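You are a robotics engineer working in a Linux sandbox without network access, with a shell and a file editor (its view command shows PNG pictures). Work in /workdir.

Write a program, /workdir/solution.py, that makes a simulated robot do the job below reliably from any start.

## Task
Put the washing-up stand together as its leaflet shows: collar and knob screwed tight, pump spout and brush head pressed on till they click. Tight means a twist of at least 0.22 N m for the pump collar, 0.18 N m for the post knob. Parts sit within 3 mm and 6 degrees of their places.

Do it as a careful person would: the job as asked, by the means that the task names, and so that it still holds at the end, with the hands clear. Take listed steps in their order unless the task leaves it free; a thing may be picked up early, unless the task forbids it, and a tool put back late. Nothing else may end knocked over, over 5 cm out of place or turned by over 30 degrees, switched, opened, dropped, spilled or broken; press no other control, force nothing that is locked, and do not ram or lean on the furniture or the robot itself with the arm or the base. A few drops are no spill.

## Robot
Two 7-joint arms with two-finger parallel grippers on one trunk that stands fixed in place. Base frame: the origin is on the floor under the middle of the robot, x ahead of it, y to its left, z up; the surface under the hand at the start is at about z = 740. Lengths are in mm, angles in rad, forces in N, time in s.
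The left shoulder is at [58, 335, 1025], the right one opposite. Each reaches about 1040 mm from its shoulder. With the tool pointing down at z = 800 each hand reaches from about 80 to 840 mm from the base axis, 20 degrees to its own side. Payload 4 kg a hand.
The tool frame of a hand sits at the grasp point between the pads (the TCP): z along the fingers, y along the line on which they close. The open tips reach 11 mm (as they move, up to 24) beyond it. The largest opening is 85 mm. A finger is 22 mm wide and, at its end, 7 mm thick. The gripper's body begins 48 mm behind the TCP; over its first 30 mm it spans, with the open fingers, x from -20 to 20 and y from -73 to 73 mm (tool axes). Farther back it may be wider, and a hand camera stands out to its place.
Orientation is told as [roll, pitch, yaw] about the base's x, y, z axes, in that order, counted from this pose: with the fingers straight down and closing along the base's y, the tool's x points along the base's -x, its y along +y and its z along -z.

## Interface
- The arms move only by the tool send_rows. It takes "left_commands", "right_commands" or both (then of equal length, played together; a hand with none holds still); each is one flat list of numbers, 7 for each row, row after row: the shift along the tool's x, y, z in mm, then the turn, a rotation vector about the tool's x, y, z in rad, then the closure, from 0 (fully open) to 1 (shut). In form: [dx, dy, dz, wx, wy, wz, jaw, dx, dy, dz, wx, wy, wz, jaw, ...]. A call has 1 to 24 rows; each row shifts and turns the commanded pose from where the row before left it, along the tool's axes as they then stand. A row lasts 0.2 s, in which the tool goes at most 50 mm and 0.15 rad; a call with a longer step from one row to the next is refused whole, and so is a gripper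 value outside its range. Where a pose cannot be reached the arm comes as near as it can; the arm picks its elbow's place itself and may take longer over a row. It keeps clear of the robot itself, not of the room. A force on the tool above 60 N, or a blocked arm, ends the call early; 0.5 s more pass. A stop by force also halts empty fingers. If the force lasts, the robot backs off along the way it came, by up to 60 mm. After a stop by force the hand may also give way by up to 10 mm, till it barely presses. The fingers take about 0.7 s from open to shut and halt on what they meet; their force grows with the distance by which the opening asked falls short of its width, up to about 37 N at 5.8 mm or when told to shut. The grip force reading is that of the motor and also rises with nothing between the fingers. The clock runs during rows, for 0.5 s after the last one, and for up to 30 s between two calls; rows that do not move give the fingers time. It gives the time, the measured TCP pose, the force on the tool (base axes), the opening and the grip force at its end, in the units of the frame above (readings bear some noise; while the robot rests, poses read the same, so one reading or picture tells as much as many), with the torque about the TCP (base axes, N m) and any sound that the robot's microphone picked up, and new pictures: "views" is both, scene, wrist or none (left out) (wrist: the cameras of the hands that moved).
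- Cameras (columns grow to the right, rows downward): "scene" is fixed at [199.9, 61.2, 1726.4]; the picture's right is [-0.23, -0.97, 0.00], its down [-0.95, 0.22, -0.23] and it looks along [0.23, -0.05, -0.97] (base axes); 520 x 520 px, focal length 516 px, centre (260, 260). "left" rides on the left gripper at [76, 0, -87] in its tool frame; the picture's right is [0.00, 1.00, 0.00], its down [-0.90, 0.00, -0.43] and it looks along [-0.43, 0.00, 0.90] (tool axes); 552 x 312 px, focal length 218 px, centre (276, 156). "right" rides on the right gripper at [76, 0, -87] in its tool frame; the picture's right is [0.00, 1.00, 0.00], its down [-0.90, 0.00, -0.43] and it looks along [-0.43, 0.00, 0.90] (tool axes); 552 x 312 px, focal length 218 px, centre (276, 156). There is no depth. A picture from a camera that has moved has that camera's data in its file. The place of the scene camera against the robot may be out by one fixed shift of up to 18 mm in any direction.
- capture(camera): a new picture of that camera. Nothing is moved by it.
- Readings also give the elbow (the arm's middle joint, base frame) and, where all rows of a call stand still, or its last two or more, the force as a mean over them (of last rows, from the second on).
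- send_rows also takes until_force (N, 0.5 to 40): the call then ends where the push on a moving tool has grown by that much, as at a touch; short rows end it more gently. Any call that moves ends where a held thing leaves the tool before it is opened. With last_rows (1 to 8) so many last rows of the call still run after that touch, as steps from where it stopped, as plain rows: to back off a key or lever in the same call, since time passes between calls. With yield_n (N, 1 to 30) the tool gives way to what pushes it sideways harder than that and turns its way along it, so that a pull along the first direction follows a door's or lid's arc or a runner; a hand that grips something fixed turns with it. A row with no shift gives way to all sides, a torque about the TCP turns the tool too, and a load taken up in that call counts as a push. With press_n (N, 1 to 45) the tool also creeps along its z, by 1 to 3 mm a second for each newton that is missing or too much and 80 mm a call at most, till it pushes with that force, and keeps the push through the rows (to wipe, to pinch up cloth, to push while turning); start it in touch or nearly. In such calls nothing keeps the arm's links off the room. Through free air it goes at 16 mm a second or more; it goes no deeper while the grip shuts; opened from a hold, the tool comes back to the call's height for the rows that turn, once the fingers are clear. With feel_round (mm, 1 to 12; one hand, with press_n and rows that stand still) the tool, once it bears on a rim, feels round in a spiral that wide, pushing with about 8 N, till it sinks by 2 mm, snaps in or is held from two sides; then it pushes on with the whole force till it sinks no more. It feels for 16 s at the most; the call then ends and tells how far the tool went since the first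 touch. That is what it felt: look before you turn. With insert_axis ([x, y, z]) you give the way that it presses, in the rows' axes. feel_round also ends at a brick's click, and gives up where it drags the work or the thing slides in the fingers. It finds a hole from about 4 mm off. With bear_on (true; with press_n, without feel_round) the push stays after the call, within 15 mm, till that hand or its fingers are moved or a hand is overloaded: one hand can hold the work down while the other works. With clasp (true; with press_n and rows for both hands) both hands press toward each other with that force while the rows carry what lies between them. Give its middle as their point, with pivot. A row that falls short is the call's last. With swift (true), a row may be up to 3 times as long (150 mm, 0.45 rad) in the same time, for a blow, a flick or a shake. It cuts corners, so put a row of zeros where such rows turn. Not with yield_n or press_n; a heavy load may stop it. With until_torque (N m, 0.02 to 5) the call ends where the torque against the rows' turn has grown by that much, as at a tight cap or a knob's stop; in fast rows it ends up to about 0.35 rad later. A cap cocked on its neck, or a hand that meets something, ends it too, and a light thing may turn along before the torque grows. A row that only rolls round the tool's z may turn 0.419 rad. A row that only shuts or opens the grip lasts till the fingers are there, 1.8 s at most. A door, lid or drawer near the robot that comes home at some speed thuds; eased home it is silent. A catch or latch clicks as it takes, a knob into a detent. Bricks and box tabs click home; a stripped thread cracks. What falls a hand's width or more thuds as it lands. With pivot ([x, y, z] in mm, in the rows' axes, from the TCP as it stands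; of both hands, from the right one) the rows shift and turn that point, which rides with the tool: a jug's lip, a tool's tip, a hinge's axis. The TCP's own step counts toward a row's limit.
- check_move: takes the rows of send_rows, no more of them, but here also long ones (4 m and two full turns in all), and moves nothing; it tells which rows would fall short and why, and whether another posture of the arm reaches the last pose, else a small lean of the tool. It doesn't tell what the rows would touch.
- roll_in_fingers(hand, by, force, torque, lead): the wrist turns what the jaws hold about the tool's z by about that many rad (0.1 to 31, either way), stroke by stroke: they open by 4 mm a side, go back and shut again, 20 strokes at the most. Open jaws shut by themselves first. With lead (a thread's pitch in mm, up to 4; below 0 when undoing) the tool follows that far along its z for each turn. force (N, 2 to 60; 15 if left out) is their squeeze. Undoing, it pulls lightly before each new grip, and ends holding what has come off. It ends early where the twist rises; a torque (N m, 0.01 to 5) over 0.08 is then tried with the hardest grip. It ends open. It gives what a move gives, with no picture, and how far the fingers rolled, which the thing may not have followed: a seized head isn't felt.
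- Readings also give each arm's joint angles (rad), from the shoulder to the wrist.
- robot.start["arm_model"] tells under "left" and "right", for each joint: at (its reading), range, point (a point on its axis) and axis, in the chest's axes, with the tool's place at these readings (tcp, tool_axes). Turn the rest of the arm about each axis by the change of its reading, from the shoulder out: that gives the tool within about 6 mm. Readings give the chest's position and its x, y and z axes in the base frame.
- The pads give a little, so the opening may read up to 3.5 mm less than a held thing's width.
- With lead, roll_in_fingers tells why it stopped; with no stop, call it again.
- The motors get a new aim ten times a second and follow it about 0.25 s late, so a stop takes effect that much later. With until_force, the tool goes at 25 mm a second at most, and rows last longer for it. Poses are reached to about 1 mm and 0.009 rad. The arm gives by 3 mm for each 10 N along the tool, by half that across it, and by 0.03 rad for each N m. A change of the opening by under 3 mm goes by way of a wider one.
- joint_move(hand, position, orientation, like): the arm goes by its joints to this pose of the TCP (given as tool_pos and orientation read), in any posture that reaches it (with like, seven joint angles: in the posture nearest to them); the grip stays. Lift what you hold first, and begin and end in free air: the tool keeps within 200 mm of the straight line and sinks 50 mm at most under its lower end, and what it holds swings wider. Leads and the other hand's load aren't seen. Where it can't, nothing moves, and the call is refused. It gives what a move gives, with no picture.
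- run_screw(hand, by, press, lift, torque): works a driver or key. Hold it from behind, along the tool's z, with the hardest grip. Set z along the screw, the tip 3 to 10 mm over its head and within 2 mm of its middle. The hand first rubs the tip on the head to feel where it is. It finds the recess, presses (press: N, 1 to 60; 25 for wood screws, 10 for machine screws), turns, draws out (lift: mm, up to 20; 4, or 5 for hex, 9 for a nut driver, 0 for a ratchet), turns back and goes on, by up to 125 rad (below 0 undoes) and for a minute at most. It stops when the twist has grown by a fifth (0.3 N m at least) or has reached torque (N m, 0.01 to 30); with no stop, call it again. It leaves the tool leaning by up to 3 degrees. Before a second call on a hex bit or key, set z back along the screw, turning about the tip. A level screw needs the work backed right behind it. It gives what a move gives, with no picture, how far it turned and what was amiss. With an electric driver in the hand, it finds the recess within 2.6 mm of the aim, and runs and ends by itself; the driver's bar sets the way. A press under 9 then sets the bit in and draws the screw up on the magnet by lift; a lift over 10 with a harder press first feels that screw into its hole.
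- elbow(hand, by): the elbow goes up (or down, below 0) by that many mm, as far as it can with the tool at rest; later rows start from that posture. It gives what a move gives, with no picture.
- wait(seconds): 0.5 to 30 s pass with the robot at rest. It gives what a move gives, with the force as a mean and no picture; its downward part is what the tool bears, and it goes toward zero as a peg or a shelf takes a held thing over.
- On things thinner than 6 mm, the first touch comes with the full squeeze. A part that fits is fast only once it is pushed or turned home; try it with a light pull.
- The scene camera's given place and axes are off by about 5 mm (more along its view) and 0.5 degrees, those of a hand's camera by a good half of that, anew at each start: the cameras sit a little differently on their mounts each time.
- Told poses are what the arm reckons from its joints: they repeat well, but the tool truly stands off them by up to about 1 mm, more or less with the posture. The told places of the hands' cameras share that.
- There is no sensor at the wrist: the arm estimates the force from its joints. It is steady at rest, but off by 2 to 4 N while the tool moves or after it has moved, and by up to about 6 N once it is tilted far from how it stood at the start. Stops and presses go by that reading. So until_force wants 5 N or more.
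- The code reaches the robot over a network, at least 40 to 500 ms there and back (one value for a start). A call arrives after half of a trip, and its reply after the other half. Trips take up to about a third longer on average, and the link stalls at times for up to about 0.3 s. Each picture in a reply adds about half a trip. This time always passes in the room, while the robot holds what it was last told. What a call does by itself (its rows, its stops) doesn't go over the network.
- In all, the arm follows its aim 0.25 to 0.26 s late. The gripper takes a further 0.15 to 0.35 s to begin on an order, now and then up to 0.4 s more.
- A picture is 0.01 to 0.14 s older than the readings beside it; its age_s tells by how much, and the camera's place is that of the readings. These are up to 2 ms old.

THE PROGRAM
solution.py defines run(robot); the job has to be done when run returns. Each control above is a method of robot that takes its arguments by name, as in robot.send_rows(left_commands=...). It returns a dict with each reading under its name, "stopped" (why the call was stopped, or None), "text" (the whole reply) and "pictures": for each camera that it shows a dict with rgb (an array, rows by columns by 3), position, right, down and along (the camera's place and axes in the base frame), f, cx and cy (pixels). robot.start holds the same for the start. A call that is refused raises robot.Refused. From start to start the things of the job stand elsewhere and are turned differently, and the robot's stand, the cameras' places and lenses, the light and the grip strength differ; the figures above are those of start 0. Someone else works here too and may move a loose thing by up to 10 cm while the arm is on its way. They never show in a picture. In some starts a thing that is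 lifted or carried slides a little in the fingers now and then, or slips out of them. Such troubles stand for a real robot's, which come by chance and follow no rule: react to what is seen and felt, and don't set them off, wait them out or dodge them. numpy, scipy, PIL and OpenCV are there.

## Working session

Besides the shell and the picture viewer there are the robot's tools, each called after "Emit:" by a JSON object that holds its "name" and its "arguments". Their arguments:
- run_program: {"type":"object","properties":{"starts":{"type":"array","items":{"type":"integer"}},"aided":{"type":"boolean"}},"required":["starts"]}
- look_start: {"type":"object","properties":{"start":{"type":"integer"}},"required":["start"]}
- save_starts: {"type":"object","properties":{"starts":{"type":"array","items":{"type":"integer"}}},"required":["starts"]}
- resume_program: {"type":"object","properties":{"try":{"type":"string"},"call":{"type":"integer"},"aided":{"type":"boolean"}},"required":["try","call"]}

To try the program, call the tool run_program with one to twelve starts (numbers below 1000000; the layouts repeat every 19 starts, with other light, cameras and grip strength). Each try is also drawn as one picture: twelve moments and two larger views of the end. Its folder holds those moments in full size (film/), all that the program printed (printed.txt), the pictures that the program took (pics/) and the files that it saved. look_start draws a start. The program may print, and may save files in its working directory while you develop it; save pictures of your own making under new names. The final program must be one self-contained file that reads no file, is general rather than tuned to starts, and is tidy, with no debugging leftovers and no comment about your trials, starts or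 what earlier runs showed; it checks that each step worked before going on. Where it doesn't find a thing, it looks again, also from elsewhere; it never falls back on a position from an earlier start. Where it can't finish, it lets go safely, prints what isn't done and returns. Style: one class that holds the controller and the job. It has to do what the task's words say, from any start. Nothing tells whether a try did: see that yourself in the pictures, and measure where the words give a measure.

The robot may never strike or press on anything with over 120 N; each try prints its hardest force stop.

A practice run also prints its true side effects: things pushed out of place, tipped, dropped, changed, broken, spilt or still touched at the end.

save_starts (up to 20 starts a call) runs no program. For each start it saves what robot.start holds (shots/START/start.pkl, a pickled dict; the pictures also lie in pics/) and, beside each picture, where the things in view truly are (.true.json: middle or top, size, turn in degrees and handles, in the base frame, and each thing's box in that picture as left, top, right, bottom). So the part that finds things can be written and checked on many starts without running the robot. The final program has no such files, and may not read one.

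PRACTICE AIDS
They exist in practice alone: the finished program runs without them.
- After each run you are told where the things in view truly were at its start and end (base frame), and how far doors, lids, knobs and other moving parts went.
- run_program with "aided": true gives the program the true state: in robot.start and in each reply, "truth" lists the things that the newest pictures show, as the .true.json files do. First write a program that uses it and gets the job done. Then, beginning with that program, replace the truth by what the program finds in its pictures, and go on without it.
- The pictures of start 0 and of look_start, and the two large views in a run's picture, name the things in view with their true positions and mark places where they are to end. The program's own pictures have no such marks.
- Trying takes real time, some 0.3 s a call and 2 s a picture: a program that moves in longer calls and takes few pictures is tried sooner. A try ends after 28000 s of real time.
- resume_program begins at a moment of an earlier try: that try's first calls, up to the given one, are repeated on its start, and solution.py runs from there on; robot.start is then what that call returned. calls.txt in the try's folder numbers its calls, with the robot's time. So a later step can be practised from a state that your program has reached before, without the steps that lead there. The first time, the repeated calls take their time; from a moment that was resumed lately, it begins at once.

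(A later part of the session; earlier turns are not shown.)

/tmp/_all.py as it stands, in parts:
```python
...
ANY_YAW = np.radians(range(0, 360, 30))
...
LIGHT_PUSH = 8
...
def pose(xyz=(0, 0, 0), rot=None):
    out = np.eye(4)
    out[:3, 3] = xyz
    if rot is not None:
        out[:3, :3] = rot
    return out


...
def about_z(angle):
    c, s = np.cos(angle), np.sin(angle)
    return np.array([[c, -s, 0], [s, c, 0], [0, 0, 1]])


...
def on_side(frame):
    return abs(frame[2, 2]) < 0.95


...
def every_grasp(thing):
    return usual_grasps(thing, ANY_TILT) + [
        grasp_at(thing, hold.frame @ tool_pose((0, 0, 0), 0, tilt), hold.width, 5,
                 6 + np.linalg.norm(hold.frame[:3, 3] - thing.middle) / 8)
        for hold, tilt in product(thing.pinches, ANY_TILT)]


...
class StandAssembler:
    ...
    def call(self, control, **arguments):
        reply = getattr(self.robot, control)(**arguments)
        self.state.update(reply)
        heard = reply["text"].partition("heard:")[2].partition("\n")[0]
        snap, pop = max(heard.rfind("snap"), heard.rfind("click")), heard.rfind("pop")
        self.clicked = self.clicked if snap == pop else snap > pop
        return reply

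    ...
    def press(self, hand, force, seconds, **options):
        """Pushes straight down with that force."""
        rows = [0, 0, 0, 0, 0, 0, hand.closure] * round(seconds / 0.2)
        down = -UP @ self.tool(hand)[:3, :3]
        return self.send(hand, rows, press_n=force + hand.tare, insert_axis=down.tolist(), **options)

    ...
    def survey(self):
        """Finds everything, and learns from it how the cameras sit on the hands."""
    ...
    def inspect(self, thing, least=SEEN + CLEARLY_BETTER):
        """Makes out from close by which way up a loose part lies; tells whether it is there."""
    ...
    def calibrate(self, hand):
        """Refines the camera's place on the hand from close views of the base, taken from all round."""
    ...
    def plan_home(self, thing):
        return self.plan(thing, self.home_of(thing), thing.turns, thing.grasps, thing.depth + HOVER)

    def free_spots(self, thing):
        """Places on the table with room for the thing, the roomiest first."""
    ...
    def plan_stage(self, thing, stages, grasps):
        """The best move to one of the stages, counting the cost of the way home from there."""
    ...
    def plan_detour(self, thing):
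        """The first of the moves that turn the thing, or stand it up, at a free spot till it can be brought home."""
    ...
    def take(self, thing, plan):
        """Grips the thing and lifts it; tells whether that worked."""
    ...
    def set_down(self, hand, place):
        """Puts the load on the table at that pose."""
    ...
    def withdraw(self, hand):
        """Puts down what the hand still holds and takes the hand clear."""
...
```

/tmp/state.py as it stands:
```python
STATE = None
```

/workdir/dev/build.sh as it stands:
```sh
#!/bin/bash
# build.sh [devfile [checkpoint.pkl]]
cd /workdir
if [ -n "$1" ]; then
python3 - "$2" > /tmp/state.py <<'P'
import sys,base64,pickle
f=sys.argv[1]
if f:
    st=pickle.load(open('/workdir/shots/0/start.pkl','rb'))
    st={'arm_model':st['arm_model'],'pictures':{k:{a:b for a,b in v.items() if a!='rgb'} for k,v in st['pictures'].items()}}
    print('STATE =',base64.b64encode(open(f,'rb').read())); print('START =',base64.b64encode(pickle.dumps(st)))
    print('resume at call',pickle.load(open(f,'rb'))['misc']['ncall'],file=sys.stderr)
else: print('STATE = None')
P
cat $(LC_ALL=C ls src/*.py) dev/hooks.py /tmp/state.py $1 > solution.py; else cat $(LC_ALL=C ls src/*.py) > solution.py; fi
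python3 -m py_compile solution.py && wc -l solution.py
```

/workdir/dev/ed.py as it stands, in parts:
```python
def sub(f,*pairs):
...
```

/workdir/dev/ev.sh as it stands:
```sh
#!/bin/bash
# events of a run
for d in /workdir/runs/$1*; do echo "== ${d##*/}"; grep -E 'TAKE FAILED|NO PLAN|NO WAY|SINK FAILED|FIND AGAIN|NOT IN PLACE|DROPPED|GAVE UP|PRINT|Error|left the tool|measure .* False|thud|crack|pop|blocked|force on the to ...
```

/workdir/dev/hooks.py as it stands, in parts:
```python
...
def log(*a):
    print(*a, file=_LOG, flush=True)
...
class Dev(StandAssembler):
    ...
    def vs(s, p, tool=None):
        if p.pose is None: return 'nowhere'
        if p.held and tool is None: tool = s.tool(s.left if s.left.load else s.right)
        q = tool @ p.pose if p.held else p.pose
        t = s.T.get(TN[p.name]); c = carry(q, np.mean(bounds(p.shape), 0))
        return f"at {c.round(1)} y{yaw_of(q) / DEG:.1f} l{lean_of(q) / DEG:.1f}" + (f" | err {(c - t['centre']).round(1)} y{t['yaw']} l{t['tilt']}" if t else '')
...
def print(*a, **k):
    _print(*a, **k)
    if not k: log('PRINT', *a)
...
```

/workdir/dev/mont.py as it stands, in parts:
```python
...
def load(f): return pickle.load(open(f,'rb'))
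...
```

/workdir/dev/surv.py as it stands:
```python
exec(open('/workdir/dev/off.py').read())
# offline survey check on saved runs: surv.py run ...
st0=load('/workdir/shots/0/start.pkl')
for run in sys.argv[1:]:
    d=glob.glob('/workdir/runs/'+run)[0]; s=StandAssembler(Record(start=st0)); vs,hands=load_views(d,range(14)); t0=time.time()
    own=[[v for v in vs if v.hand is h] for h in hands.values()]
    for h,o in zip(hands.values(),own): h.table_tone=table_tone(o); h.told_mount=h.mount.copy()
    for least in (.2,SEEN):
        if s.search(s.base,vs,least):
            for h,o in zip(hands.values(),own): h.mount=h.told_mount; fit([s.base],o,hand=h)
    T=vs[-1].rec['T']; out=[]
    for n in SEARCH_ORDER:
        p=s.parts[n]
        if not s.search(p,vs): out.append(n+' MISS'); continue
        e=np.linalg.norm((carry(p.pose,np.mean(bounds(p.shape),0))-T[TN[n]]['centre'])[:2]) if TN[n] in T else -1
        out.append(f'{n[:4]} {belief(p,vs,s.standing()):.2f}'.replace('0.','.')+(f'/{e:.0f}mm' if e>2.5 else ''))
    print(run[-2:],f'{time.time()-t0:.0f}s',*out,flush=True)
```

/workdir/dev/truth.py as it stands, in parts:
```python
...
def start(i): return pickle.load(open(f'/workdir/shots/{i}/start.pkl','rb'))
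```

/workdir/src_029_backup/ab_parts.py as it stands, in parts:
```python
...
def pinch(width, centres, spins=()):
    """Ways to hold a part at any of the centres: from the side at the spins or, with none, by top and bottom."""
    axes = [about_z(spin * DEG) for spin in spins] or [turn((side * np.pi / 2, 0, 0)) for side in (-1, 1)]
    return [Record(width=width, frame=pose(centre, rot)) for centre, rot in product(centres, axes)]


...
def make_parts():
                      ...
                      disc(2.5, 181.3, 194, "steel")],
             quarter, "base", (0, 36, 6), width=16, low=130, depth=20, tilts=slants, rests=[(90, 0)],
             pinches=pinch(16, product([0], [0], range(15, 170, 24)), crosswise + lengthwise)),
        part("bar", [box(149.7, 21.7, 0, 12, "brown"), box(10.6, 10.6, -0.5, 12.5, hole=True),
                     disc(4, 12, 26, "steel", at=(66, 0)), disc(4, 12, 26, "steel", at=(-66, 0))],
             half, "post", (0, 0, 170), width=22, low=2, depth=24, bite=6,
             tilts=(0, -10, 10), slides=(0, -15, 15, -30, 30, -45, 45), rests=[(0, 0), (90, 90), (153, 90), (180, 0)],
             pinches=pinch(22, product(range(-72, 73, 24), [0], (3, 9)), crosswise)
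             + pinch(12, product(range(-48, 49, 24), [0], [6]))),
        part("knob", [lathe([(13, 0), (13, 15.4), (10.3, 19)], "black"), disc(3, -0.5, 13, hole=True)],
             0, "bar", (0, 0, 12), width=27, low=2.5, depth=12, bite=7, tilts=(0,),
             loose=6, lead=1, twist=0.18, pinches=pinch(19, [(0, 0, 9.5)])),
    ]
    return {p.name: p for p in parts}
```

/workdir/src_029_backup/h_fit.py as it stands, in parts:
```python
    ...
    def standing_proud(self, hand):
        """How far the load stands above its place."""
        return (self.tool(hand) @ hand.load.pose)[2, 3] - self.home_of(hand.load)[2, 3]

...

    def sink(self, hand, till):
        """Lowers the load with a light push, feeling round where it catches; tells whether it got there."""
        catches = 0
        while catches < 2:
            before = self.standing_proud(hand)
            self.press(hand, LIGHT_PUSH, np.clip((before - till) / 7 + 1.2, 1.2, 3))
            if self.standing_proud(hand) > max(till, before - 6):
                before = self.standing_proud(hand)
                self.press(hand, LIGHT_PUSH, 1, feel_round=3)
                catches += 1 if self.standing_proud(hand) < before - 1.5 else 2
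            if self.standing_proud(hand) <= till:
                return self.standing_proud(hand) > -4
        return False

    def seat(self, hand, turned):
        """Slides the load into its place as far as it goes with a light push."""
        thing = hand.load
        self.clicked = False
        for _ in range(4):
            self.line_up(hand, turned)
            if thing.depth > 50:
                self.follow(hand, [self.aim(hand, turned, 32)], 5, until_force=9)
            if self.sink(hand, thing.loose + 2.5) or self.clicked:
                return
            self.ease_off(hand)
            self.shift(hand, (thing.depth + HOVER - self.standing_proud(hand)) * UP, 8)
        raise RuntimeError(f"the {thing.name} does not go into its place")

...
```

```bash
cd /workdir && export OMP_NUM_THREADS=1; grep -c assembled /tmp/a.txt; (python3 dev/surv.py 029_start20{0,1,2,3,4,5} 028_start100 & python3 dev/surv.py 029_start20{6,7,8,9} 029_start21{5,6} 028_start104; wait)
```

```text
10
00 36s bloc .92 leaf .69/26mm post .82 flas .84 hand .86 pot .75 head .70 grid .90 bar .85 spou .80 knob .72 inse .81 coll .80
06 38s bloc .82 leaf .72/28mm post .70 flas .67 hand .80 pot .64 head .77 grid .84 bar .83 spou .72 knob .72 inse .75 coll .77
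01 32s bloc .84 leaf .77/26mm post .83 flas .86 hand .85 pot .83 head .82 grid .92 bar .91 spou .86 knob .81 inse .78 coll .88
07 37s bloc .80 leaf .75/29mm post .65 flas .82 hand .81 pot .72 head .78 grid .86 bar .86 spou .78 knob .69 inse .74 coll .80
02 34s bloc .85 leaf .73/27mm post .79 flas .73 hand .88 pot .76 head .78 grid .92 bar .88 spou .80 knob .77 inse .78 coll .78
08 41s bloc .88 leaf .73/25mm post .83 flas .80 hand .84 pot .81 head .77 grid .92 bar .90 spou .84 knob .78 inse .82 coll .89
03 39s bloc .86 leaf .67/28mm post .84 flas .87 hand .83 pot .78 head .75 grid .94 bar .91 spou .84 knob .81 inse .80 coll .90
09 34s bloc .92 leaf .82/26mm post .87 flas .82 hand .89 pot .84 head .88 grid .92 bar .92 spou .87 knob .82 inse .83 coll .83
04 28s bloc .85 leaf .72/28mm post .77 flas .72 hand .84 pot .75 head .74/3mm grid .90 bar .87 spou .81 knob .80 inse .83 coll .79
15 38s bloc .89 leaf .73/26mm post .76 flas .80 hand .84 pot .75 head .77 grid .88 bar .89 spou .78 knob .73 inse .82 coll .86
05 29s bloc .87 leaf .65/28mm post .85 flas .73 hand .86 pot .78 head .85 grid .90 bar .85 spou .83 knob .84 inse .83 coll .83
00 27s bloc .83 leaf .73/26mm post .80 flas .77 hand .80 pot .73 head .83 grid .86 bar .81 spou .81 knob .73 inse .73 coll .82
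16 41s bloc .84 leaf .64/27mm post .70 flas .69 hand .82 pot .71 head .74 grid .82 bar .80 spou .74 knob .78 inse .80 coll .75
04 29s bloc .87 leaf .76/28mm post .76 flas .81 hand .82 pot .74 head .74 grid .90 bar .90 spou .84 knob .76 inse .78 coll .80
```

```bash
cd /workdir && grep -h "until_force=12" runs/029*/log.txt | wc -l; grep "until_force=12" runs/029*/log.txt | grep TOUCH | cut -c1-220; grep -B22 -A22 "SINK FAILED" runs/029_start201/log.txt | grep -v "view" | cut -c1-200 | sed -E 's/ j [-0-9.,]+ u [0-9.]+ el -?[0-9]+//'; for s in 200 203 204 206 208 216; do dev/ev.sh 029_start$s 120 40 | grep -vE "thud|FIND AGAIN"; done
```

```text
228
measure flask True [22, 23] 0.78[-0.1  0.1 -0.2] at [500.2 262.6 786.8] y76.1 l0.0 | err [-0.8  0.6 -0.2] y-14.0 l0
  #95 230s  l 17r until_force=9 | 500.3 262.4 797.8 | 0.0 -0.1 165.9 F -3 1 0 Tz -0.01 g 76.5
  #96 232s  l 1r | 500.3 262.3 797.7 | -0.1 -0.1 166.3 F -2 1 1 Tz -0.02 g 52.0
measure flask* True [24] 0.78[-0.3 -0.5 -0. ] at [499.9 262.9 786.8] y76.3 l0.1 | err [-2.1  0.9 -0.2] y-14.0 l0
  #99 235s  l 3r | 500.5 262.6 819.9 | -0.1 -0.1 166.3 F -4 1 -1 Tz -0.11 g 52.0
held flask [-0.49 -0.46  0.92] [-0.    0.11  0.  ] force 40.5
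  #100 238s  l 9r | 531.3 127.0 846.3 | 0.3 0.0 179.7 F -3 0 -1 Tz 0.02 g 52.0
  #103 242s  l 6r | 597.3 159.3 844.9 | 0.0 -0.3 -179.9 F -2 2 -2 Tz -0.02 g 52.0
measure flask* True [25, 26] 0.69[ 0.3  0.5 -0.6] 0.70[ 0.8  0.5 -1.1] at [597.  159.1 834.8] y90.1 l0.2 | err [-2.   0.1  3.8] y0.0 l3
measure base True [25, 26] 0.90[-0.1 -0.3 -0. ] at [608.5  73.8 753. ] y-90.1 l0.0 | err [-1.5 -0.2 -0. ] y-90.0 l0
  #106 247s  l 3r until_force=12 | 596.7 158.3 831.3 | 0.0 -0.3 -179.9 F 0 2 -2 Tz 0.06 g 52.0
  #107 248s  l 2r until_force=12 | 597.1 158.6 826.3 | 0.0 -0.2 179.5 F -2 3 -2 Tz 0.03 g 52.0
  #108 252s  l 15r press_n=5.6 | 597.8 158.7 814.3 | 0.0 0.2 179.6 F -2 3 5 Tz 0.05 g 52.0
press flask [8. 3.] {} left [ 1.26 -0.2   4.94] F [-2.0, 2.7, 5.0]
  #109 255s  l 8r press_n=5.6 | 597.6 158.9 814.3 | 0.0 0.4 179.6 F 1 1 4 Tz -0.01 g 52.0
press flask [8.  1.5] {} left [ 1.29 -0.01  4.94] F [0.8, 0.7, 3.5]
  #110 263s  l 5r press_n=5.6 feel_round=3 | 597.4 159.5 813.7 | -0.1 0.2 178.9 F 0 -1 1 Tz 0.09 g 52.0 the left tool went since the first touch: [0.2, 0.4
press flask [8 1] {'feel_round': 3} left [0.92 0.71 4.34] F [0.0, -0.7, 1.1]
SINK FAILED flask at [597.4 159.5 803.3] y88.9 l0.4 | err [-1.6  0.5  3.3] y-1.0 l2
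  #113 266s  l 4r | 597.0 159.3 845.5 | -0.1 -0.2 178.8 F -2 1 -3 Tz -0.15 g 52.0
  #114 269s  l 6r | 531.7 126.4 845.1 | 0.0 -0.2 179.9 F -3 1 -2 Tz -0.05 g 52.0
  #117 273s  l 6r | 597.1 159.0 845.7 | 0.2 0.1 -179.6 F -3 0 0 Tz -0.16 g 52.0
measure flask* True [28, 29] 0.71[-0.  -0.   1.7] 0.72[ 1.2 -0.1  3.3] at [596.1 159.5 833.8] y89.9 l0.2 | err [-1.9  0.5  1.8] y0.0 l2
measure base True [28, 29] 0.90[ 0.1  0.4 -0. ] at [608.6  74.3 753. ] y-90.4 l0.0 | err [-1.4  0.3 -0. ] y-90.0 l0
  #120 278s  l 3r until_force=12 | 597.3 159.0 832.5 | 0.2 0.1 179.9 F -3 -1 -1 Tz 0.13 g 52.0
  #121 279s  l 1r until_force=12 | 598.5 159.8 828.1 | -0.1 -0.3 179.4 F -4 -1 -2 Tz -0.04 g 52.0
  #122 283s  l 15r press_n=7.4 | 597.9 159.2 813.7 | -0.1 -0.1 179.4 F -6 2 6 Tz 0.18 g 52.0
press flask [8. 3.] {} left [ 0.5  -0.05  2.6 ] F [-5.8, 2.4, 5.9]
  #123 285s  l 6r press_n=7.4 | 598.1 159.2 813.7 | -0.1 -0.1 179.4 F -5 2 4 Tz 0.12 g 52.0
press flask [8.  1.2] {} left [ 0.7  -0.05  2.6 ] F [-5.2, 2.4, 3.8]
  #124 302s  l 5r press_n=7.4 feel_round=3 | 595.4 159.3 813.4 | 0.2 0.4 178.8 F -8 -9 5 Tz 0.37 g 52.0 the left tool went since the first touch: [-2.9, 0
press flask [8 1] {'feel_round': 3} left [-1.48 -0.31  2.3 ] F [-7.7, -8.6, 4.6]
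  #125 303s  l 1r | 595.7 159.6 813.6 | 0.4 0.2 179.2 F -7 -8 2 Tz 0.2 g 52.0
  #126 305s  l 1r | 595.8 159.7 813.8 | 0.5 0.2 179.3 F -2 0 -1 Tz 0.08 g 66.3
  #127 307s  l 7r | 597.6 167.5 888.5 | -0.3 0.4 179.4 F -4 0 0 Tz -0.1 g 66.3
  #128 310s  l 6r | 532.4 135.9 887.9 | -0.4 0.4 179.3 F -2 1 0 Tz 0.15 g 66.3
  #131 314s  l 6r | 597.1 168.0 888.9 | -0.3 0.3 179.6 F -2 0 1 Tz -0.08 g 66.3
== 029_start200
DROPPED grid [277.0, 62.0, 748.0] tilt 0 from [364. 48. 808.]
DROPPED pot [364.0, 53.0, 761.0] tilt 0 from [430. -22. 808.]
DROPPED handle [440.0, -31.0, 820.0] tilt 0 from [440. -31. 817.]
DROPPED bar [330.0, -123.0, 753.0] tilt 0 from [366. -79. 961.]
DROPPED knob [417.0, 304.0, 749.0] tilt 0 from [441. 212. 962.]
PRINT The stand is assembled.
== 029_start203
DROPPED flask [549.0, 222.0, 807.0] tilt 24 from [550. 216. 791.]
DROPPED insert [456.0, 61.0, 750.0] tilt 82 from [551. 107. 896.]
DROPPED collar [549.0, 217.0, 851.0] tilt 0 from [549. 216. 900.]
DROPPED head [485.0, 73.0, 761.0] tilt 89 from [489. 13. 904.]
DROPPED knob [482.0, 98.0, 749.0] tilt 0 from [530. 68. 962.]
PRINT The stand is assembled.
== 029_start204
DROPPED grid [555.0, 104.0, 774.0] tilt 0 from [630. 108. 788.]
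DROPPED pot [609.0, 190.0, 773.0] tilt 0 from [609. 191. 788.]
DROPPED handle [450.0, 47.0, 762.0] tilt 83 from [593. 159. 817.]
DROPPED knob [496.0, -12.0, 749.0] tilt 0 from [558. 87. 963.]
PRINT The stand is assembled.
== 029_start206
DROPPED flask [471.0, 99.0, 799.0] tilt 0 from [472. 98. 788.]
NO PLAN flask 0s at [140. 426.7 765.6] y89.9 l90.0 | err [-279. 56.7 -437.4] y-90.0 l0
DROPPED handle [547.0, -53.0, 820.0] tilt 0 from [547. -53. 817.]
DROPPED spout [459.0, 91.0, 881.0] tilt 24 from [470. 99. 899.]
DROPPED head [541.0, -157.0, 758.0] tilt 0 from [544. -69. 904.]
DROPPED post [632.0, 2.0, 748.0] tilt 90 from [582. 8. 833.]
PRINT The stand is assembled.
== 029_start208
DROPPED grid [340.0, 256.0, 748.0] tilt 0 from [365. 174. 867.]
DROPPED pot [445.0, -157.0, 763.0] tilt 90 from [404. -41. 808.]
#280 544s l stopped in row 7 (left hand): the held thing left the tool; the commanded pose is now the measured one
#325 642s r stopped in row 2 (right hand): the held thing left the tool; the commanded pose is now the measured one
DROPPED handle [550.0, -201.0, 754.0] tilt 93 from [421. -38. 816.]
DROPPED spout [362.0, 200.0, 752.0] tilt 0 from [421. 145. 898.]
NO WAY right [394. 225. 810.] 0 namespace(reach=np.float64(657.4142904261897), heading=np.float64(1.0363961275361917), c
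DROPPED head [491.0, -112.0, 761.0] tilt 89 from [405. -39. 904.]
PRINT The stand is assembled.
== 029_start216
#107 218s l stopped in row 1 (left hand): the held thing left the tool; the commanded pose is now the measured one
DROPPED flask [461.0, 166.0, 813.0] tilt 0 from [413. 162. 788.]
DROPPED handle [331.0, 139.0, 754.0] tilt 93 from [416. -9. 816.]
DROPPED head [404.0, -94.0, 758.0] tilt 180 from [415. -7. 903.]
DROPPED bar [498.0, 398.0, 753.0] tilt 0 from [436. 140. 963.]
PRINT The stand is assembled.
```

```bash
cd /workdir && python3 - <<'E'
import sys; sys.path.insert(0,'dev')
from ed import sub
sub('src/h_fit.py',
(('    def sink(self, hand, till):','    def seat(self'),'''    def sink(self, hand, till):
        """Lowers the load with a light push, feeling round where it catches; tells whether it got there."""
        catches, doubt = 0, 0 if hand.load.loose else min(3.5, hand.load.depth / 4.5)
        while catches < 2:
            before = self.standing_proud(hand)
            self.press(hand, LIGHT_PUSH, np.clip((before - till) / 7 + 1.2, 1.2, 3))
            stalled = self.standing_proud(hand) > before - 6
            if stalled and self.standing_proud(hand) > till + doubt:
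                before = self.standing_proud(hand)
                self.press(hand, LIGHT_PUSH, 1, feel_round=3)
                catches += 1 if self.standing_proud(hand) < before - 1.5 else 2
            if self.standing_proud(hand) <= till + doubt * stalled:
                return self.standing_proud(hand) > -4
        return False

'''))
E
cat dev/cover.py; ls dev/drops_*; cat dev/x_flip.py
```

```text
# how many of the simulated drops have a plan
_n=__name__; __name__='x'; exec(open('/workdir/dev/plans.py').read()); __name__=_n
def cases(st):
    s=scene(st); D=load(f'/workdir/dev/drops_{st}.pkl')
    for n in STEPS:
        t=s.parts[n]
        for k,(m,Y) in enumerate(D):
            if m==n:
                if n=='grid' and Y[2,2]<-.5: Y=Y@pose((0,0,16),about_y(np.pi))
                t.pose=Y; yield s,t,k
        t.pose=s.home_of(t); t.fitted=True
if __name__=='__main__':
  only=os.environ.get('ONLY','').split()
  for st in map(int,sys.argv[1:]):
    for s,t,k in cases(st):
        if only and t.name not in only and f'{st}:{k}' not in only: continue
        t0=time.time(); Y=t.pose; o=dry(s,t,True)
        print(f'{st}:{k}',t.name,f"l{lean_of(Y)/DEG:.0f}@{carry(Y,t.cloud)[:,2].min()-TABLE:.0f}",carry(Y,t.middle)[:2].round(),*o,f'{time.time()-t0:.0f}s',flush=True)
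dev/drops_19.pkl
dev/drops_20.pkl
dev/drops_21.pkl
dev/drops_22.pkl
dev/drops_23.pkl
dev/drops_24.pkl
dev/drops_25.pkl
dev/drops_26.pkl
dev/drops_27.pkl
dev/drops_28.pkl
dev/drops_29.pkl
dev/drops_30.pkl
dev/drops_31.pkl
dev/drops_32.pkl
dev/drops_33.pkl
dev/drops_34.pkl
dev/drops_35.pkl
dev/drops_36.pkl
dev/drops_37.pkl
JOBS = {277: ['collar'], 362: ['knob'], 384: ['head'], 417: ['pot'], 244: ['grid'], 368: ['flask'], 405: ['handle', 'post']}
def flip(s, t, lean, spin=0):
    rot = about_y(lean * DEG) @ about_z(spin * DEG); rest = pose(-np.append(rot[:2] @ t.middle, (t.cloud @ rot[2]).min()), rot)
    for _ in range(3):
        s.burdens.clear()
        ways = [pose(rot=about_z(y)) @ rest for y in ANY_YAW]
        stages = [Record(goal=pose(p), turns=tt, cost=0) for p in s.free_spots(t)[:3] for tt in ([w @ t.turns for w in ways[2:5] + ways[8:11]] if on_side(rest) else [ways])]
        p = s.plan_stage(t, stages)
        if s.take(t, p): s.set_down(p.hand, p.goal @ p.turned); break
    log('FLIPPED', t.name, lean, s.vs(t)); keep = t.pose
    s.inspect(t); t.pose = keep
def run(robot):
    s = Dev(robot); y = robot.start['left_tool_pos'][1]
    try:
        s.survey()
        for h in (s.right, s.left): s.calibrate(h)
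        for n in JOBS[min(JOBS, key=lambda k: abs(k - y))]:
            t = s.parts[n]
            for lean in {'handle': [93], 'post': [90]}.get(n, [90, 180]): flip(s, t, lean)
            if n == 'grid':
                flip(s, t, 90); flip(s, t, 0); continue
            if t.on == 'base': s.mount(t); continue
            for _ in range(5):
                s.burdens.clear()
                if s.plan_home(t): break
                p = s.plan_detour(t)
                if s.take(t, p): s.set_down(p.hand, p.goal @ p.turned)
            s.inspect(t)
    except Exception: log(traceback.format_exc()); print('EXC')
    for h in (s.left, s.right): s.withdraw(h)
```

```bash
cd /workdir && python3 - <<'E'
import sys; sys.path.insert(0,'dev')
from ed import sub
sub('src/ab_parts.py',
('''             + pinch(12, product(range(-48, 49, 24), [0], [6]))),''','''             + pinch(12, product(range(-48, 49, 24), [0], [6])) + pinch(8, [(-66, 0, 25), (66, 0, 25)], lengthwise)),'''))
E
cat dev/plans.py; ONLY=bar timeout 560 dev/par.sh dev/cover.py | cut -c1-170 | grep -v " l0@"
```

```text
exec(open('/workdir/dev/off.py').read())
gt=load('/workdir/dev/gt.pkl'); st0=load('/workdir/shots/0/start.pkl')
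def scene(st):
    s=StandAssembler(Record(start=st0)); vs,hands=load_views(SURVEYS[st])
    for h in hands.values(): h.mount=gt[st]['mounts'][h.name]; h.table_tone=table_tone([v for v in vs if v.hand is h])
    for n,p in gt[st]['poses'].items(): s.parts[n].pose=p
    s.parts['leaflet'].pose=s.parts['leaflet'].pose@pose((0,148.5,0))
    s.map_table(vs); return s
def dry(s,t,verbose=False):
    out=[]
    for k in range(6):
        s.known.clear(); d=s.plan_home(t); p=d or s.plan_detour(t)
        if not p: out.append('NONE'); break
        h=p.hand; G=p.grasp.pose; W=p.grasp.width; g=inverse(G); a=t.pose@G; b=shifted(p.goal@p.turned@G,((t.depth if d else 0)+HOVER)*UP); hov=a@clear_of(t,g)
        r1=s.route(h,h.rest,posture(h,h.rest).roll,hov,min(85,W+OPEN_WIDE)); a2=shifted(a,s.rise(t)*UP); r2=s.route(h,a2,posture(h,a2).roll,b,W,t,g)
        tilt=round(180-lean_of(b)/DEG); w=''
        pass
        if min(s.clearance(a@pose(clear_of(t,g)[:3,3]*f),p.opening,s.obstacles(h,[t])) for f in (.33,.66,1))<0: w+=' WAYHIT'
        if not reachable(h,hov): w+=' FAR'
        if p.cost>9 or tilt or not d or not r1 or not r2 or w or verbose: out.append(f"{'' if d else 'via%d:'%round(lean_of(p.turned)/DEG)}{h.name[0]}{p.cost:.0f}/t{180-lean_of(a)/DEG:.0f}({np.arcsin(abs(a[2,1]))/DEG:.0f})>{tilt}({np.arcsin(abs(b[2,1]))/DEG:.0f})/w{W:.0f}+{p.opening-W:.0f}{'' if r1 else ' NOROUTE1'}{'' if r2 else ' NOROUTE2'}{w}")
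        t.pose=p.goal@p.turned
        if d: break
    else: out.append('LOOP')
    return out
if __name__=='__main__':
  for st in map(int,sys.argv[1:]):
    s=scene(st); line=[]; t0=time.time()
    for n in STEPS:
        o=dry(s,s.parts[n]); s.parts[n].fitted=True
        if o: line.append(n+':'+','.join(o))
    print(st,round(time.time()-t0),*line,flush=True)
19:27 bar l17@-0 [598.  24.] l11/t10(9)>10(0)/w22+24 0s
19:28 bar l90@-0 [419. -48.] via90:l107/t0(0)>0(0)/w12+24 via0:l61/t40(0)>50(0)/w8+24 l4/t0(0)>0(0)/w22+24 7s
19:29 bar l177@20 [499.  21.] NONE 13s
20:29 bar l37@153 [439.  72.] r12/t37(29)>0(0)/w22+24 0s
21:27 bar l29@0 [430.  56.] r12/t19(5)>10(0)/w22+24 1s
22:27 bar l22@-0 [441.  83.] r11/t13(8)>10(0)/w22+24 1s
22:29 bar l11@22 [535.  98.] l14/t19(9)>10(0)/w22+24 0s
23:27 bar l91@26 [585. -14.] via90:l112/t1(0)>0(0)/w8+24 via0:l61/t40(0)>50(0)/w8+24 l4/t0(0)>0(0)/w22+24 8s
23:29 bar l87@24 [580.   5.] via90:l112/t3(3)>0(0)/w12+24 via0:l62/t40(0)>50(0)/w8+24 l4/t0(0)>0(0)/w22+24 11s
24:27 bar l90@26 [557.  21.] NONE 1s
24:28 bar l10@26 [532. -11.] via0:r48/t18(9)>20(0)/w22+24 l4/t0(0)>0(0)/w22+24 6s
25:27 bar l29@0 [375.  54.] l14/t29(14)>0(0)/w22+24 0s
26:29 bar l10@19 [455. 107.] l12/t19(3)>10(0)/w22+24 0s
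27:28 bar l144@-0 [362. 113.] NONE 1s
28:27 bar l17@164 [507. 111.] l8/t17(6)>0(0)/w22+24 0s
28:28 bar l90@0 [536. 136.] via0:r65/t43(18)>50(0)/w8+6 l5/t0(0)>0(0)/w22+24 5s
28:29 bar l90@-0 [366.  64.] via90:l109/t0(0)>0(0)/w12+14 via0:r64/t50(0)>40(0)/w8+24 l5/t0(0)>0(0)/w22+24 11s
29:27 bar l12@-0 [ 351. -102.] l6/t2(0)>10(0)/w22+24 0s
29:29 bar l10@25 [459.  27.] via0:r53/t28(7)>20(0)/w22+14 l5/t0(0)>0(0)/w22+24 5s
30:27 bar l123@0 [686.  25.] via90:r123/t46(33)>50(0)/w12+24 via0:l65/t40(0)>50(0)/w8+24 l6/t0(0)>0(0)/w22+24 17s
31:27 bar l15@-0 [426.   1.] l9/t11(11)>10(0)/w22+24 1s
31:29 bar l54@26 [532.  43.] via0:l49/t14(0)>40(0)/w22+24 l4/t0(0)>0(0)/w22+24 4s
33:29 bar l20@-0 [492.  38.] l12/t16(16)>10(0)/w22+24 1s
34:27 bar l90@-0 [374. -24.] via90:r114/t0(0)>0(0)/w8+24 via0:r63/t40(0)>50(0)/w8+24 l5/t0(0)>0(0)/w22+24 9s
34:28 bar l15@-0 [375.  15.] r9/t15(7)>0(0)/w22+24 1s
34:29 bar l18@-0 [405.  46.] r9/t8(0)>10(0)/w22+24 0s
35:27 bar l177@20 [493.  41.] NONE 16s
35:28 bar l27@0 [462.  18.] l10/t17(0)>10(0)/w22+24 1s
37:27 bar l82@26 [446.   7.] via90:r121/t13(8)>10(0)/w12+24 via0:r69/t40(0)>50(0)/w8+24 l5/t0(0)>0(0)/w22+24 8s
37:29 bar l90@-0 [323. -19.] via90:l114/t0(0)>0(0)/w12+24 via0:r65/t50(0)>40(0)/w8+24 l5/t0(0)>0(0)/w22+24 7s
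```

```bash
cd /workdir && cat > dev/x_flip.py <<'E'
def flip(s, t, k):
    rest = t.rests[k]
    for _ in range(3):
        s.known.clear()
        ways = [pose(rot=about_z(y)) @ rest for y in ANY_YAW]
        stages = [Record(goal=pose(p), turns=tt, cost=0) for p in s.free_spots(t)[:2] for tt in ([w @ t.turns for w in ways] if on_side(rest) else [ways])]
        p = s.plan_stage(t, stages, every_grasp(t))
        if s.take(t, p): s.set_down(p.hand, p.goal @ p.turned); break
    s.call('capture', camera='scene'); log('FLIPPED', t.name, k, s.vs(t))
def right(s, t):
    for _ in range(5):
        s.inspect(t); s.known.clear()
        if s.plan_home(t): break
        p = s.plan_detour(t)
        if p is None: break
        if s.take(t, p): s.set_down(p.hand, p.goal @ p.turned)
    log('RIGHTED', t.name, s.vs(t))
def run(robot):
    s = Dev(robot); n = int(sum(robot.start['left_tool_pos']) * 10)
    s.survey()
    for h in (s.right, s.left): s.calibrate(h)
    s.parts['bar'].on, s.parts['bar'].seat = 'base', pose((0, 36, 176))
    for name, k in [('bar', 1), ('grid', 1 + n % 2)]:
        try: flip(s, s.parts[name], k); right(s, s.parts[name])
        except Exception:
            log(traceback.format_exc()); print('EXC')
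            for h in (s.left, s.right): s.withdraw(h)
    for h in (s.left, s.right): s.withdraw(h)
E
dev/build.sh dev/x_flip.py
```

```text
1930 solution.py
```

Emit:
{"name": "run_program", "arguments": {"starts": [210,211,212,213,214], "aided": true}}

```text
start 210: the program ran to its end; ended at 1449 s after 626 calls; force stops 0; side effects: none; picture: runs/030_start210/film.png
truly, at the start (base frame, mm): stand base middle [466.0, 72.0, 753.0], turned 81.0 degrees; soap flask middle [622.0, 311.0, 787.0], turned 6.0 degrees; pump insert middle [546.0, -123.0, 798.0], turned -102.0 degrees; sponge grid middle [329.0, 111.0, 748.0], turned 9.0 degrees; brush pot middle [423.0, -137.0, 761.0], turned 129.0 degrees; brush handle middle [316.0, -300.0, 801.0], turned 153.0 degrees; square post middle [535.0, -178.0, 867.0], turned -102.0 degrees; cloth bar middle [320.0, -84.0, 753.0], turned 106.0 degrees; pump collar middle [307.0, 330.0, 748.0], turned 41.0 degrees; pump spout middle [435.0, 349.0, 752.0], turned -89.0 degrees; brush head middle [409.0, -241.0, 758.0], turned 46.0 degrees; post knob middle [238.0, -175.0, 749.0], turned -158.0 degrees; packing block middle [541.0, -151.0, 775.0], turned -102.0 degrees; link piece middle [545.0, -295.0, 747.0], turned -90.0 degrees; stand leaflet middle [751.0, 8.0, 873.0], turned -105.0 degrees; power block middle [615.0, -297.0, 751.0], turned -90.0 degrees
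truly, at the end (base frame, mm): stand base middle [466.0, 72.0, 753.0], turned 81.0 degrees; soap flask middle [622.0, 311.0, 787.0], turned 6.0 degrees; pump insert middle [546.0, -123.0, 798.0], turned -102.0 degrees; sponge grid middle [294.0, 119.0, 748.0], turned -30.0 degrees; brush pot middle [423.0, -137.0, 761.0], turned 129.0 degrees; brush handle middle [316.0, -300.0, 801.0], turned 153.0 degrees; square post middle [535.0, -178.0, 867.0], turned -102.0 degrees; cloth bar middle [284.0, -65.0, 753.0], turned 30.0 degrees; pump collar middle [307.0, 330.0, 748.0], turned 41.0 degrees; pump spout middle [435.0, 349.0, 752.0], turned -89.0 degrees; brush head middle [409.0, -241.0, 758.0], turned 46.0 degrees; post knob middle [238.0, -175.0, 749.0], turned -158.0 degrees

start 211: the program ran to its end; ended at 1297 s after 585 calls; force stops 0; side effects: none; picture: runs/030_start211/film.png
truly, at the start (base frame, mm): stand base middle [482.0, 78.0, 753.0], turned -89.0 degrees; soap flask middle [555.0, 361.0, 787.0], turned 175.0 degrees; pump insert middle [524.0, -100.0, 798.0], turned -102.0 degrees; sponge grid middle [349.0, 216.0, 748.0], turned -66.0 degrees; brush pot middle [420.0, -280.0, 761.0], turned 129.0 degrees; brush handle middle [596.0, -32.0, 801.0], turned -46.0 degrees; square post middle [513.0, -154.0, 867.0], turned -102.0 degrees; cloth bar middle [383.0, 44.0, 753.0], turned -96.0 degrees; pump collar middle [373.0, 307.0, 748.0], turned -54.0 degrees; pump spout middle [316.0, 90.0, 752.0], turned -10.0 degrees; brush head middle [619.0, 41.0, 758.0], turned 143.0 degrees; post knob middle [453.0, 346.0, 749.0], turned -172.0 degrees; packing block middle [518.0, -127.0, 775.0], turned -102.0 degrees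; link piece middle [595.0, -245.0, 747.0], turned -90.0 degrees; stand leaflet middle [783.0, 129.0, 873.0], turned -95.0 degrees; power block middle [665.0, -247.0, 751.0], turned -90.0 degrees
truly, at the end (base frame, mm): stand base middle [482.0, 78.0, 753.0], turned -89.0 degrees; soap flask middle [555.0, 361.0, 787.0], turned 175.0 degrees; pump insert middle [524.0, -100.0, 798.0], turned -102.0 degrees; sponge grid middle [326.0, 206.0, 748.0], turned -60.0 degrees; brush pot middle [420.0, -280.0, 761.0], turned 129.0 degrees; brush handle middle [596.0, -32.0, 801.0], turned -46.0 degrees; square post middle [513.0, -154.0, 867.0], turned -102.0 degrees; cloth bar middle [351.0, -149.0, 753.0], turned 32.0 degrees; pump collar middle [373.0, 307.0, 748.0], turned -54.0 degrees; pump spout middle [316.0, 90.0, 752.0], turned -10.0 degrees; brush head middle [619.0, 41.0, 758.0], turned 143.0 degrees; post knob middle [453.0, 346.0, 749.0], turned -172.0 degrees

start 212: the program ran to its end; ended at 1292 s after 577 calls; force stops 0; side effects: none; picture: runs/030_start212/film.png
truly, at the start (base frame, mm): stand base middle [512.0, 57.0, 753.0], turned -92.0 degrees; soap flask middle [635.0, 155.0, 787.0], turned 19.0 degrees; pump insert middle [655.0, -129.0, 798.0], turned -70.0 degrees; sponge grid middle [453.0, 330.0, 748.0], turned -78.0 degrees; brush pot middle [527.0, -323.0, 761.0], turned -57.0 degrees; brush handle middle [374.0, -255.0, 801.0], turned -25.0 degrees; square post middle [674.0, -181.0, 867.0], turned -70.0 degrees; cloth bar middle [378.0, 99.0, 753.0], turned -112.0 degrees; pump collar middle [620.0, -33.0, 748.0], turned -62.0 degrees; pump spout middle [576.0, 305.0, 752.0], turned -137.0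 degrees; brush head middle [445.0, -178.0, 758.0], turned 57.0 degrees; post knob middle [363.0, 263.0, 749.0], turned -24.0 degrees; packing block middle [665.0, -155.0, 775.0], turned -70.0 degrees; link piece middle [645.0, -295.0, 747.0], turned -90.0 degrees
truly, at the end (base frame, mm): stand base middle [512.0, 57.0, 753.0], turned -92.0 degrees; soap flask middle [635.0, 155.0, 787.0], turned 19.0 degrees; pump insert middle [655.0, -129.0, 798.0], turned -70.0 degrees; sponge grid middle [367.0, -97.0, 776.0], turned -150.0 degrees; brush pot middle [527.0, -323.0, 761.0], turned -57.0 degrees; brush handle middle [374.0, -255.0, 801.0], turned -25.0 degrees; square post middle [674.0, -181.0, 867.0], turned -70.0 degrees; cloth bar middle [369.0, 153.0, 753.0], turned -120.0 degrees; pump collar middle [620.0, -33.0, 748.0], turned -62.0 degrees; pump spout middle [576.0, 305.0, 752.0], turned -137.0 degrees; brush head middle [445.0, -178.0, 758.0], turned 57.0 degrees; post knob middle [363.0, 263.0, 749.0], turned -24.0 degrees

start 213: the program ran to its end; ended at 256 s after 107 calls; force stops 0; side effects: none; picture: runs/030_start213/film.png
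truly, at the start (base frame, mm): stand base middle [535.0, 35.0, 753.0], turned -90.0 degrees; soap flask middle [491.0, 292.0, 787.0], turned -112.0 degrees; pump insert middle [527.0, -135.0, 798.0], turned -100.0 degrees; sponge grid middle [361.0, 259.0, 748.0], turned 92.0 degrees; brush pot middle [405.0, -278.0, 761.0], turned 44.0 degrees; brush handle middle [489.0, -293.0, 801.0], turned -71.0 degrees; square post middle [517.0, -190.0, 867.0], turned -100.0 degrees; cloth bar middle [380.0, -38.0, 753.0], turned 46.0 degrees; pump collar middle [645.0, 91.0, 748.0], turned -32.0 degrees; pump spout middle [620.0, 270.0, 752.0], turned 127.0 degrees; brush head middle [416.0, 104.0, 758.0], turned -24.0 degrees; post knob middle [414.0, -173.0, 749.0], turned -75.0 degrees; packing block middle [522.0, -163.0, 775.0], turned -100.0 degrees
truly, at the end (base frame, mm): stand base middle [535.0, 35.0, 753.0], turned -90.0 degrees; soap flask middle [491.0, 292.0, 787.0], turned -112.0 degrees; pump insert middle [527.0, -135.0, 798.0], turned -100.0 degrees; sponge grid middle [361.0, 259.0, 748.0], turned 92.0 degrees; brush pot middle [405.0, -278.0, 761.0], turned 44.0 degrees; brush handle middle [489.0, -293.0, 801.0], turned -71.0 degrees; square post middle [517.0, -190.0, 867.0], turned -100.0 degrees; cloth bar middle [441.0, -65.0, 751.0], turned 76.0 degrees; pump collar middle [645.0, 91.0, 748.0], turned -32.0 degrees; pump spout middle [620.0, 270.0, 752.0], turned 127.0 degrees; brush head middle [416.0, 104.0, 758.0], turned -24.0 degrees; post knob middle [414.0, -173.0, 749.0], turned -75.0 degrees
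EXC
EXC

start 214: the program ran to its end; ended at 467 s after 209 calls; force stops 0; side effects: none; picture: runs/030_start214/film.png
truly, at the start (base frame, mm): stand base middle [540.0, 38.0, 753.0], turned -91.0 degrees; soap flask middle [611.0, 289.0, 787.0], turned 168.0 degrees; pump insert middle [527.0, -157.0, 798.0], turned -103.0 degrees; sponge grid middle [357.0, 193.0, 748.0], turned 103.0 degrees; brush pot middle [663.0, 20.0, 761.0], turned 85.0 degrees; brush handle middle [387.0, -12.0, 801.0], turned -18.0 degrees; square post middle [514.0, -212.0, 867.0], turned -103.0 degrees; cloth bar middle [376.0, -176.0, 753.0], turned 90.0 degrees; pump collar middle [660.0, 182.0, 748.0], turned 73.0 degrees; pump spout middle [387.0, 93.0, 752.0], turned 85.0 degrees; brush head middle [645.0, -176.0, 758.0], turned 123.0 degrees; post knob middle [466.0, 324.0, 749.0], turned 164.0 degrees; packing block middle [520.0, -184.0, 775.0], turned -103.0 degrees; link piece middle [645.0, -295.0, 747.0], turned -90.0 degrees; stand leaflet middle [828.0, 81.0, 873.0], turned -86.0 degrees
truly, at the end (base frame, mm): stand base middle [540.0, 38.0, 753.0], turned -91.0 degrees; soap flask middle [611.0, 289.0, 787.0], turned 168.0 degrees; pump insert middle [527.0, -157.0, 798.0], turned -103.0 degrees; sponge grid middle [510.0, 249.0, 748.0], turned 90.0 degrees; brush pot middle [663.0, 20.0, 761.0], turned 85.0 degrees; brush handle middle [387.0, -12.0, 801.0], turned -18.0 degrees; square post middle [514.0, -212.0, 867.0], turned -103.0 degrees; cloth bar middle [376.0, -176.0, 753.0], turned 90.0 degrees; pump collar middle [660.0, 182.0, 748.0], turned 73.0 degrees; pump spout middle [387.0, 93.0, 752.0], turned 85.0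 degrees; brush head middle [645.0, -176.0, 758.0], turned 123.0 degrees; post knob middle [466.0, 324.0, 749.0], turned 164.0 degrees
EXC
```

```bash
cd /workdir; for s in 210 212 213 214; do echo == $s; grep -E "^take|FLIPPED|RIGHTED|FAILED|NO PLAN|NO WAY|Error|^measure (bar|grid)\*|^search (bar|grid) \w+ \w+ \[|left the tool" runs/030_start$s/log.txt | sed -E 's/( [0-9]+@-?[0-9]+:[0-9.]+)+//' | tr -s ' ' | cut -c1-170 | head -22; done
```

```text
== 210
take bar left 59.3 tilt 50 lean 0 w 8 spare 24 to [282. 221. 740.] 90
measure bar* True [24] 0.63[0.8 0.2 0. ] at [319.8 -84. 753.6] y106.9 l0.3 | err [-0.2 0. 0.6] y106.0 l0
measure bar* True [25] 0.65[-0.2 0.2 0.9] 0.68[-0.5 0.1 1.3] at [281.9 221.7 772.8] y29.8 l90.2 | err [-0.1 -0.3 -0.2] y-150.0 l90
FLIPPED bar 1 at [282. 221. 750.8] y138.4 l90.0 | err [-1. 0. -0.1] y-149.0 l90
search bar True 14s [26, 27, 28] 0.8 at [282.6 221. 750.9] y-121.4 l90.0 | err [-0.4 -0. -0.1] y-149.0 l90
take bar right 62.4 tilt 50 lean 0 w 8 spare 24 to [285. -64. 740.] 0
measure bar* True [31] 0.81[-0.8 -0.8 -0. ] at [281.5 221.7 750.7] y-59.8 l90.0 | err [-0.5 0.7 -0.3] y-149.0 l90
measure bar* True [32] 0.86[-0. 0. 0.1] 0.87[-0.1 0. 0.3] at [285.3 -64.7 774.8] y-150.2 l0.2 | err [ 0.3 1.3 -0.2] y30.0 l0
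search bar True 12s [33, 34, 35] 0.91 at [284.1 -64.5 753. ] y30.0 l0.0 | err [ 0.1 0.5 -0. ] y30.0 l0
RIGHTED bar at [284.1 -64.5 753. ] y30.0 l0.0 | err [ 0.1 0.5 -0. ] y30.0 l0
take grid right 43.5 tilt 40 lean 0 w 48 spare 24 to [300. 191. 740.] 90
measure grid* True [38] 0.86[ 0.1 -0. -0. ] at [327.9 111.1 748.2] y9.4 l0.5 | err [-1.1 0.1 0.2] y9.0 l0
measure grid* True [39] 0.85[-0.2 0. 0.1] 0.85[-0.3 0. 0.3] at [300.3 191.5 797.8] y90.0 l89.8 | err [0.3 1.5 0.8] y140.0 l90
FLIPPED grid 1 at [300. 191. 775.8] y90.0 l90.0 | err [ 1. 1. -0.1] y91.0 l90
search grid True 35s [40, 41, 42] 0.74 at [299.2 189.8 775.9] y91.1 l90.0 | err [ 0.2 -0.2 -0.1] y91.0 l90
take grid right 85.3 tilt 0 lean 0 w 48 spare 24 to [294. 119. 740.] 90
measure grid* True [45] 0.91[-0.4 -0. -0. ] at [298.9 189.7 776. ] y90.4 l90.0 | err [-0.1 -0.3 -0. ] y-177.0 l90
measure grid* True [46] 0.91[ 0.1 -0. -0.2] 0.91[-0.4 -0. 0.5] at [294.2 118.7 796.7] y-29.8 l90.1 | err [-0.8 0.7 -0.3] y-163.0 l90
search grid True 17s [47, 48, 49] 0.86 at [294.7 118.6 775.9] y150.1 l90.0 | err [-0.3 -0.4 -0.1] y158.0 l90
take grid right 83.8 tilt 0 lean 0 w 48 spare 24 to [294. 119. 740.] 90
measure grid* True [52] 0.86[-0.3 -0.1 0. ] at [294.7 119.8 776.1] y149.8 l90.0 | err [-0.3 0.8 0.1] y160.0 l90
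measure grid* True [53] 0.92[-0.3 0.1 0.7] 0.92[-0.4 0.1 0.9] at [294.6 118.4 797.1] y-90.0 l90.0 | err [-0.4 -0.6 0.1] y140.0 l90
== 212
take bar right 59.9 tilt 50 lean 0 w 8 spare 24 to [369. 152. 740.] 90
measure bar* True [24] 0.79[-0.2 0.2 -0. ] at [378.2 99.7 752.2] y67.5 l0.1 | err [ 0.2 -0.3 -0.8] y-112.0 l0
measure bar* False [25] 0.33[-0. -0. 12.6] 0.37[ 3.9 -0. 3.8] at [369.8 152.6 773.4] y44.9 l90.0 | err [-0.2 0.6 6.4] y-30.0 l87
FLIPPED bar 1 at [369. 152. 750.8] y78.4 l90.0 | err [ 1. 1. -0.1] y-30.0 l90
search bar True 13s [26, 27, 28] 0.82 at [368.4 150.7 750.9] y121.1 l90.0 | err [ 0.4 -0.3 -0.1] y-30.0 l90
take bar right 62.9 tilt 40 lean 0 w 8 spare 14 to [369. 152. 740.] 0
search bar True 13s [31, 32, 33] 0.81 at [363.5 73.6 750.9] y-153.9 l90.0 | err [-0.5 -0.4 -0.1] y-31.0 l90
search bar True 13s [34, 35, 36] 0.8 at [364.4 73.2 750.9] y124.4 l90.0 | err [ 0.4 -0.8 -0.1] y-31.0 l90
TAKE FAILED bar
search bar True 17s [37, 38, 39] 0.8 at [364.2 73.3 750.9] y111.5 l90.0 | err [ 0.2 -0.7 -0.1] y-31.0 l90
take bar right 62.3 tilt 40 lean 0 w 8 spare 14 to [369. 152. 740.] 0
measure bar* True [42] 0.79[-0.6 -0.1 0. ] at [364.2 74.6 751.3] y59.8 l90.0 | err [0.2 0.6 0.3] y-31.0 l90
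measure bar* True [43] 0.77[-0.1 0. 0.5] 0.78[-0.4 0.1 0.6] at [368.5 151.4 774.5] y-120.0 l0.1 | err [ 0.5 -0.6 -0.5] y-120.0 l0
search bar True 14s [44, 45, 46] 0.89 at [369.5 152.3 753. ] y60.0 l0.0 | err [ 0.5 -0.7 0. ] y-120.0 l0
RIGHTED bar at [369.5 152.3 753. ] y60.0 l0.0 | err [ 0.5 -0.7 0. ] y-120.0 l0
take grid left 45.0 tilt 50 lean 0 w 48 spare 24 to [456. 329. 740.] 90
measure grid* True [49] 0.85[-0. -0.1 0. ] at [453.3 329.6 748.5] y101.6 l0.1 | err [ 0.3 -0.4 0.5] y-78.0 l0
measure grid* True [50] 0.87[-0.3 -0.2 0.5] 0.88[-0.9 -0.1 1.1] at [455.8 329.5 798. ] y-29.8 l90.2 | err [ 0.8 0.5 -0. ] y-73.0 l90
FLIPPED grid 1 at [456. 329. 775.8] y-30.0 l90.0 | err [ 0. 0. -0.1] y-127.0 l90
search grid True 15s [51, 52, 53] 0.8 at [455.9 328.9 775.9] y150.5 l90.0 | err [-0.1 -0.1 -0.1] y-127.0 l90
take grid left 82.9 tilt 0 lean 0 w 48 spare 24 to [366. -97. 740.] 90
measure grid* True [56] 0.89[-0.1 -0.2 0. ] at [455.9 329.3 776.1] y149.8 l90.0 | err [-0.1 0.3 0.1] y63.0 l90
== 213
take bar left 60.9 tilt 40 lean 0 w 8 spare 24 to [378. -70. 740.] 90
measure bar* True [24] 0.78[ 0.4 -0.1 0. ] at [378.3 -37.8 753.1] y46.5 l0.3 | err [-0.7 0.2 0.1] y46.0 l0
 #103 243s l 24r | 412.2 21.2 947.2 | -0.3 -40.1 -43.2 F -1 -1 0 Tz 0.46 g 0.0 j 1.6,0.4,1.2,2.3,-1.7,0.5,-1.4 u 0.52 el 177 heard: thud stopped in row 2 (left hand): the
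 raise LookupError(f"the {self.unload(hand).name} has left the fingers")
LookupError: the bar has left the fingers
AttributeError: 'NoneType' object has no attribute 'hand'
== 214
AttributeError: 'NoneType' object has no attribute 'hand'
take grid right 45.4 tilt 40 lean 0 w 48 spare 24 to [372. 296. 740.] 90
measure grid* True [24] 0.88[ 0.1 -0.2 0. ] at [355.9 193. 747.9] y103.1 l0.1 | err [-0.1 -0. -0.1] y103.0 l0
measure grid* True [25] 0.89[-0.2 -0. 0.3] 0.89[-0.3 -0. 0.4] at [372.4 296.7 797.8] y-90.1 l89.8 | err [0.4 0.7 0.8] y-63.0 l90
FLIPPED grid 1 at [372. 296. 775.8] y-90.0 l90.0 | err [ 1. 0. -0.1] y90.0 l90
search grid True 23s [26, 27, 28] 0.88 at [371.3 295.7 776.8] y-90.1 l90.3 | err [ 0.3 -0.3 0.8] y90.0 l90
take grid left 51.4 tilt 50 lean 0 w 48 spare 24 to [510. 248. 740.] 0
measure grid* True [31] 0.82[ 0.1 -0. 0. ] at [371.4 295.5 776.4] y-90.3 l90.3 | err [-0.6 -0.5 0.4] y-12.0 l90
measure grid* True [32] 0.89[-0.2 -0.1 0.5] 0.89[-0.3 -0.1 0.7] at [510.4 248. 769.9] y90.3 l0.5 | err [-0.6 -1. -0.1] y90.0 l1
search grid True 19s [33, 34, 35] 0.94 at [510.2 248.3 748. ] y89.6 l0.0 | err [ 0.2 -0.7 0. ] y90.0 l0
RIGHTED grid at [510.2 248.3 748. ] y89.6 l0.0 | err [ 0.2 -0.7 0. ] y90.0 l0
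```

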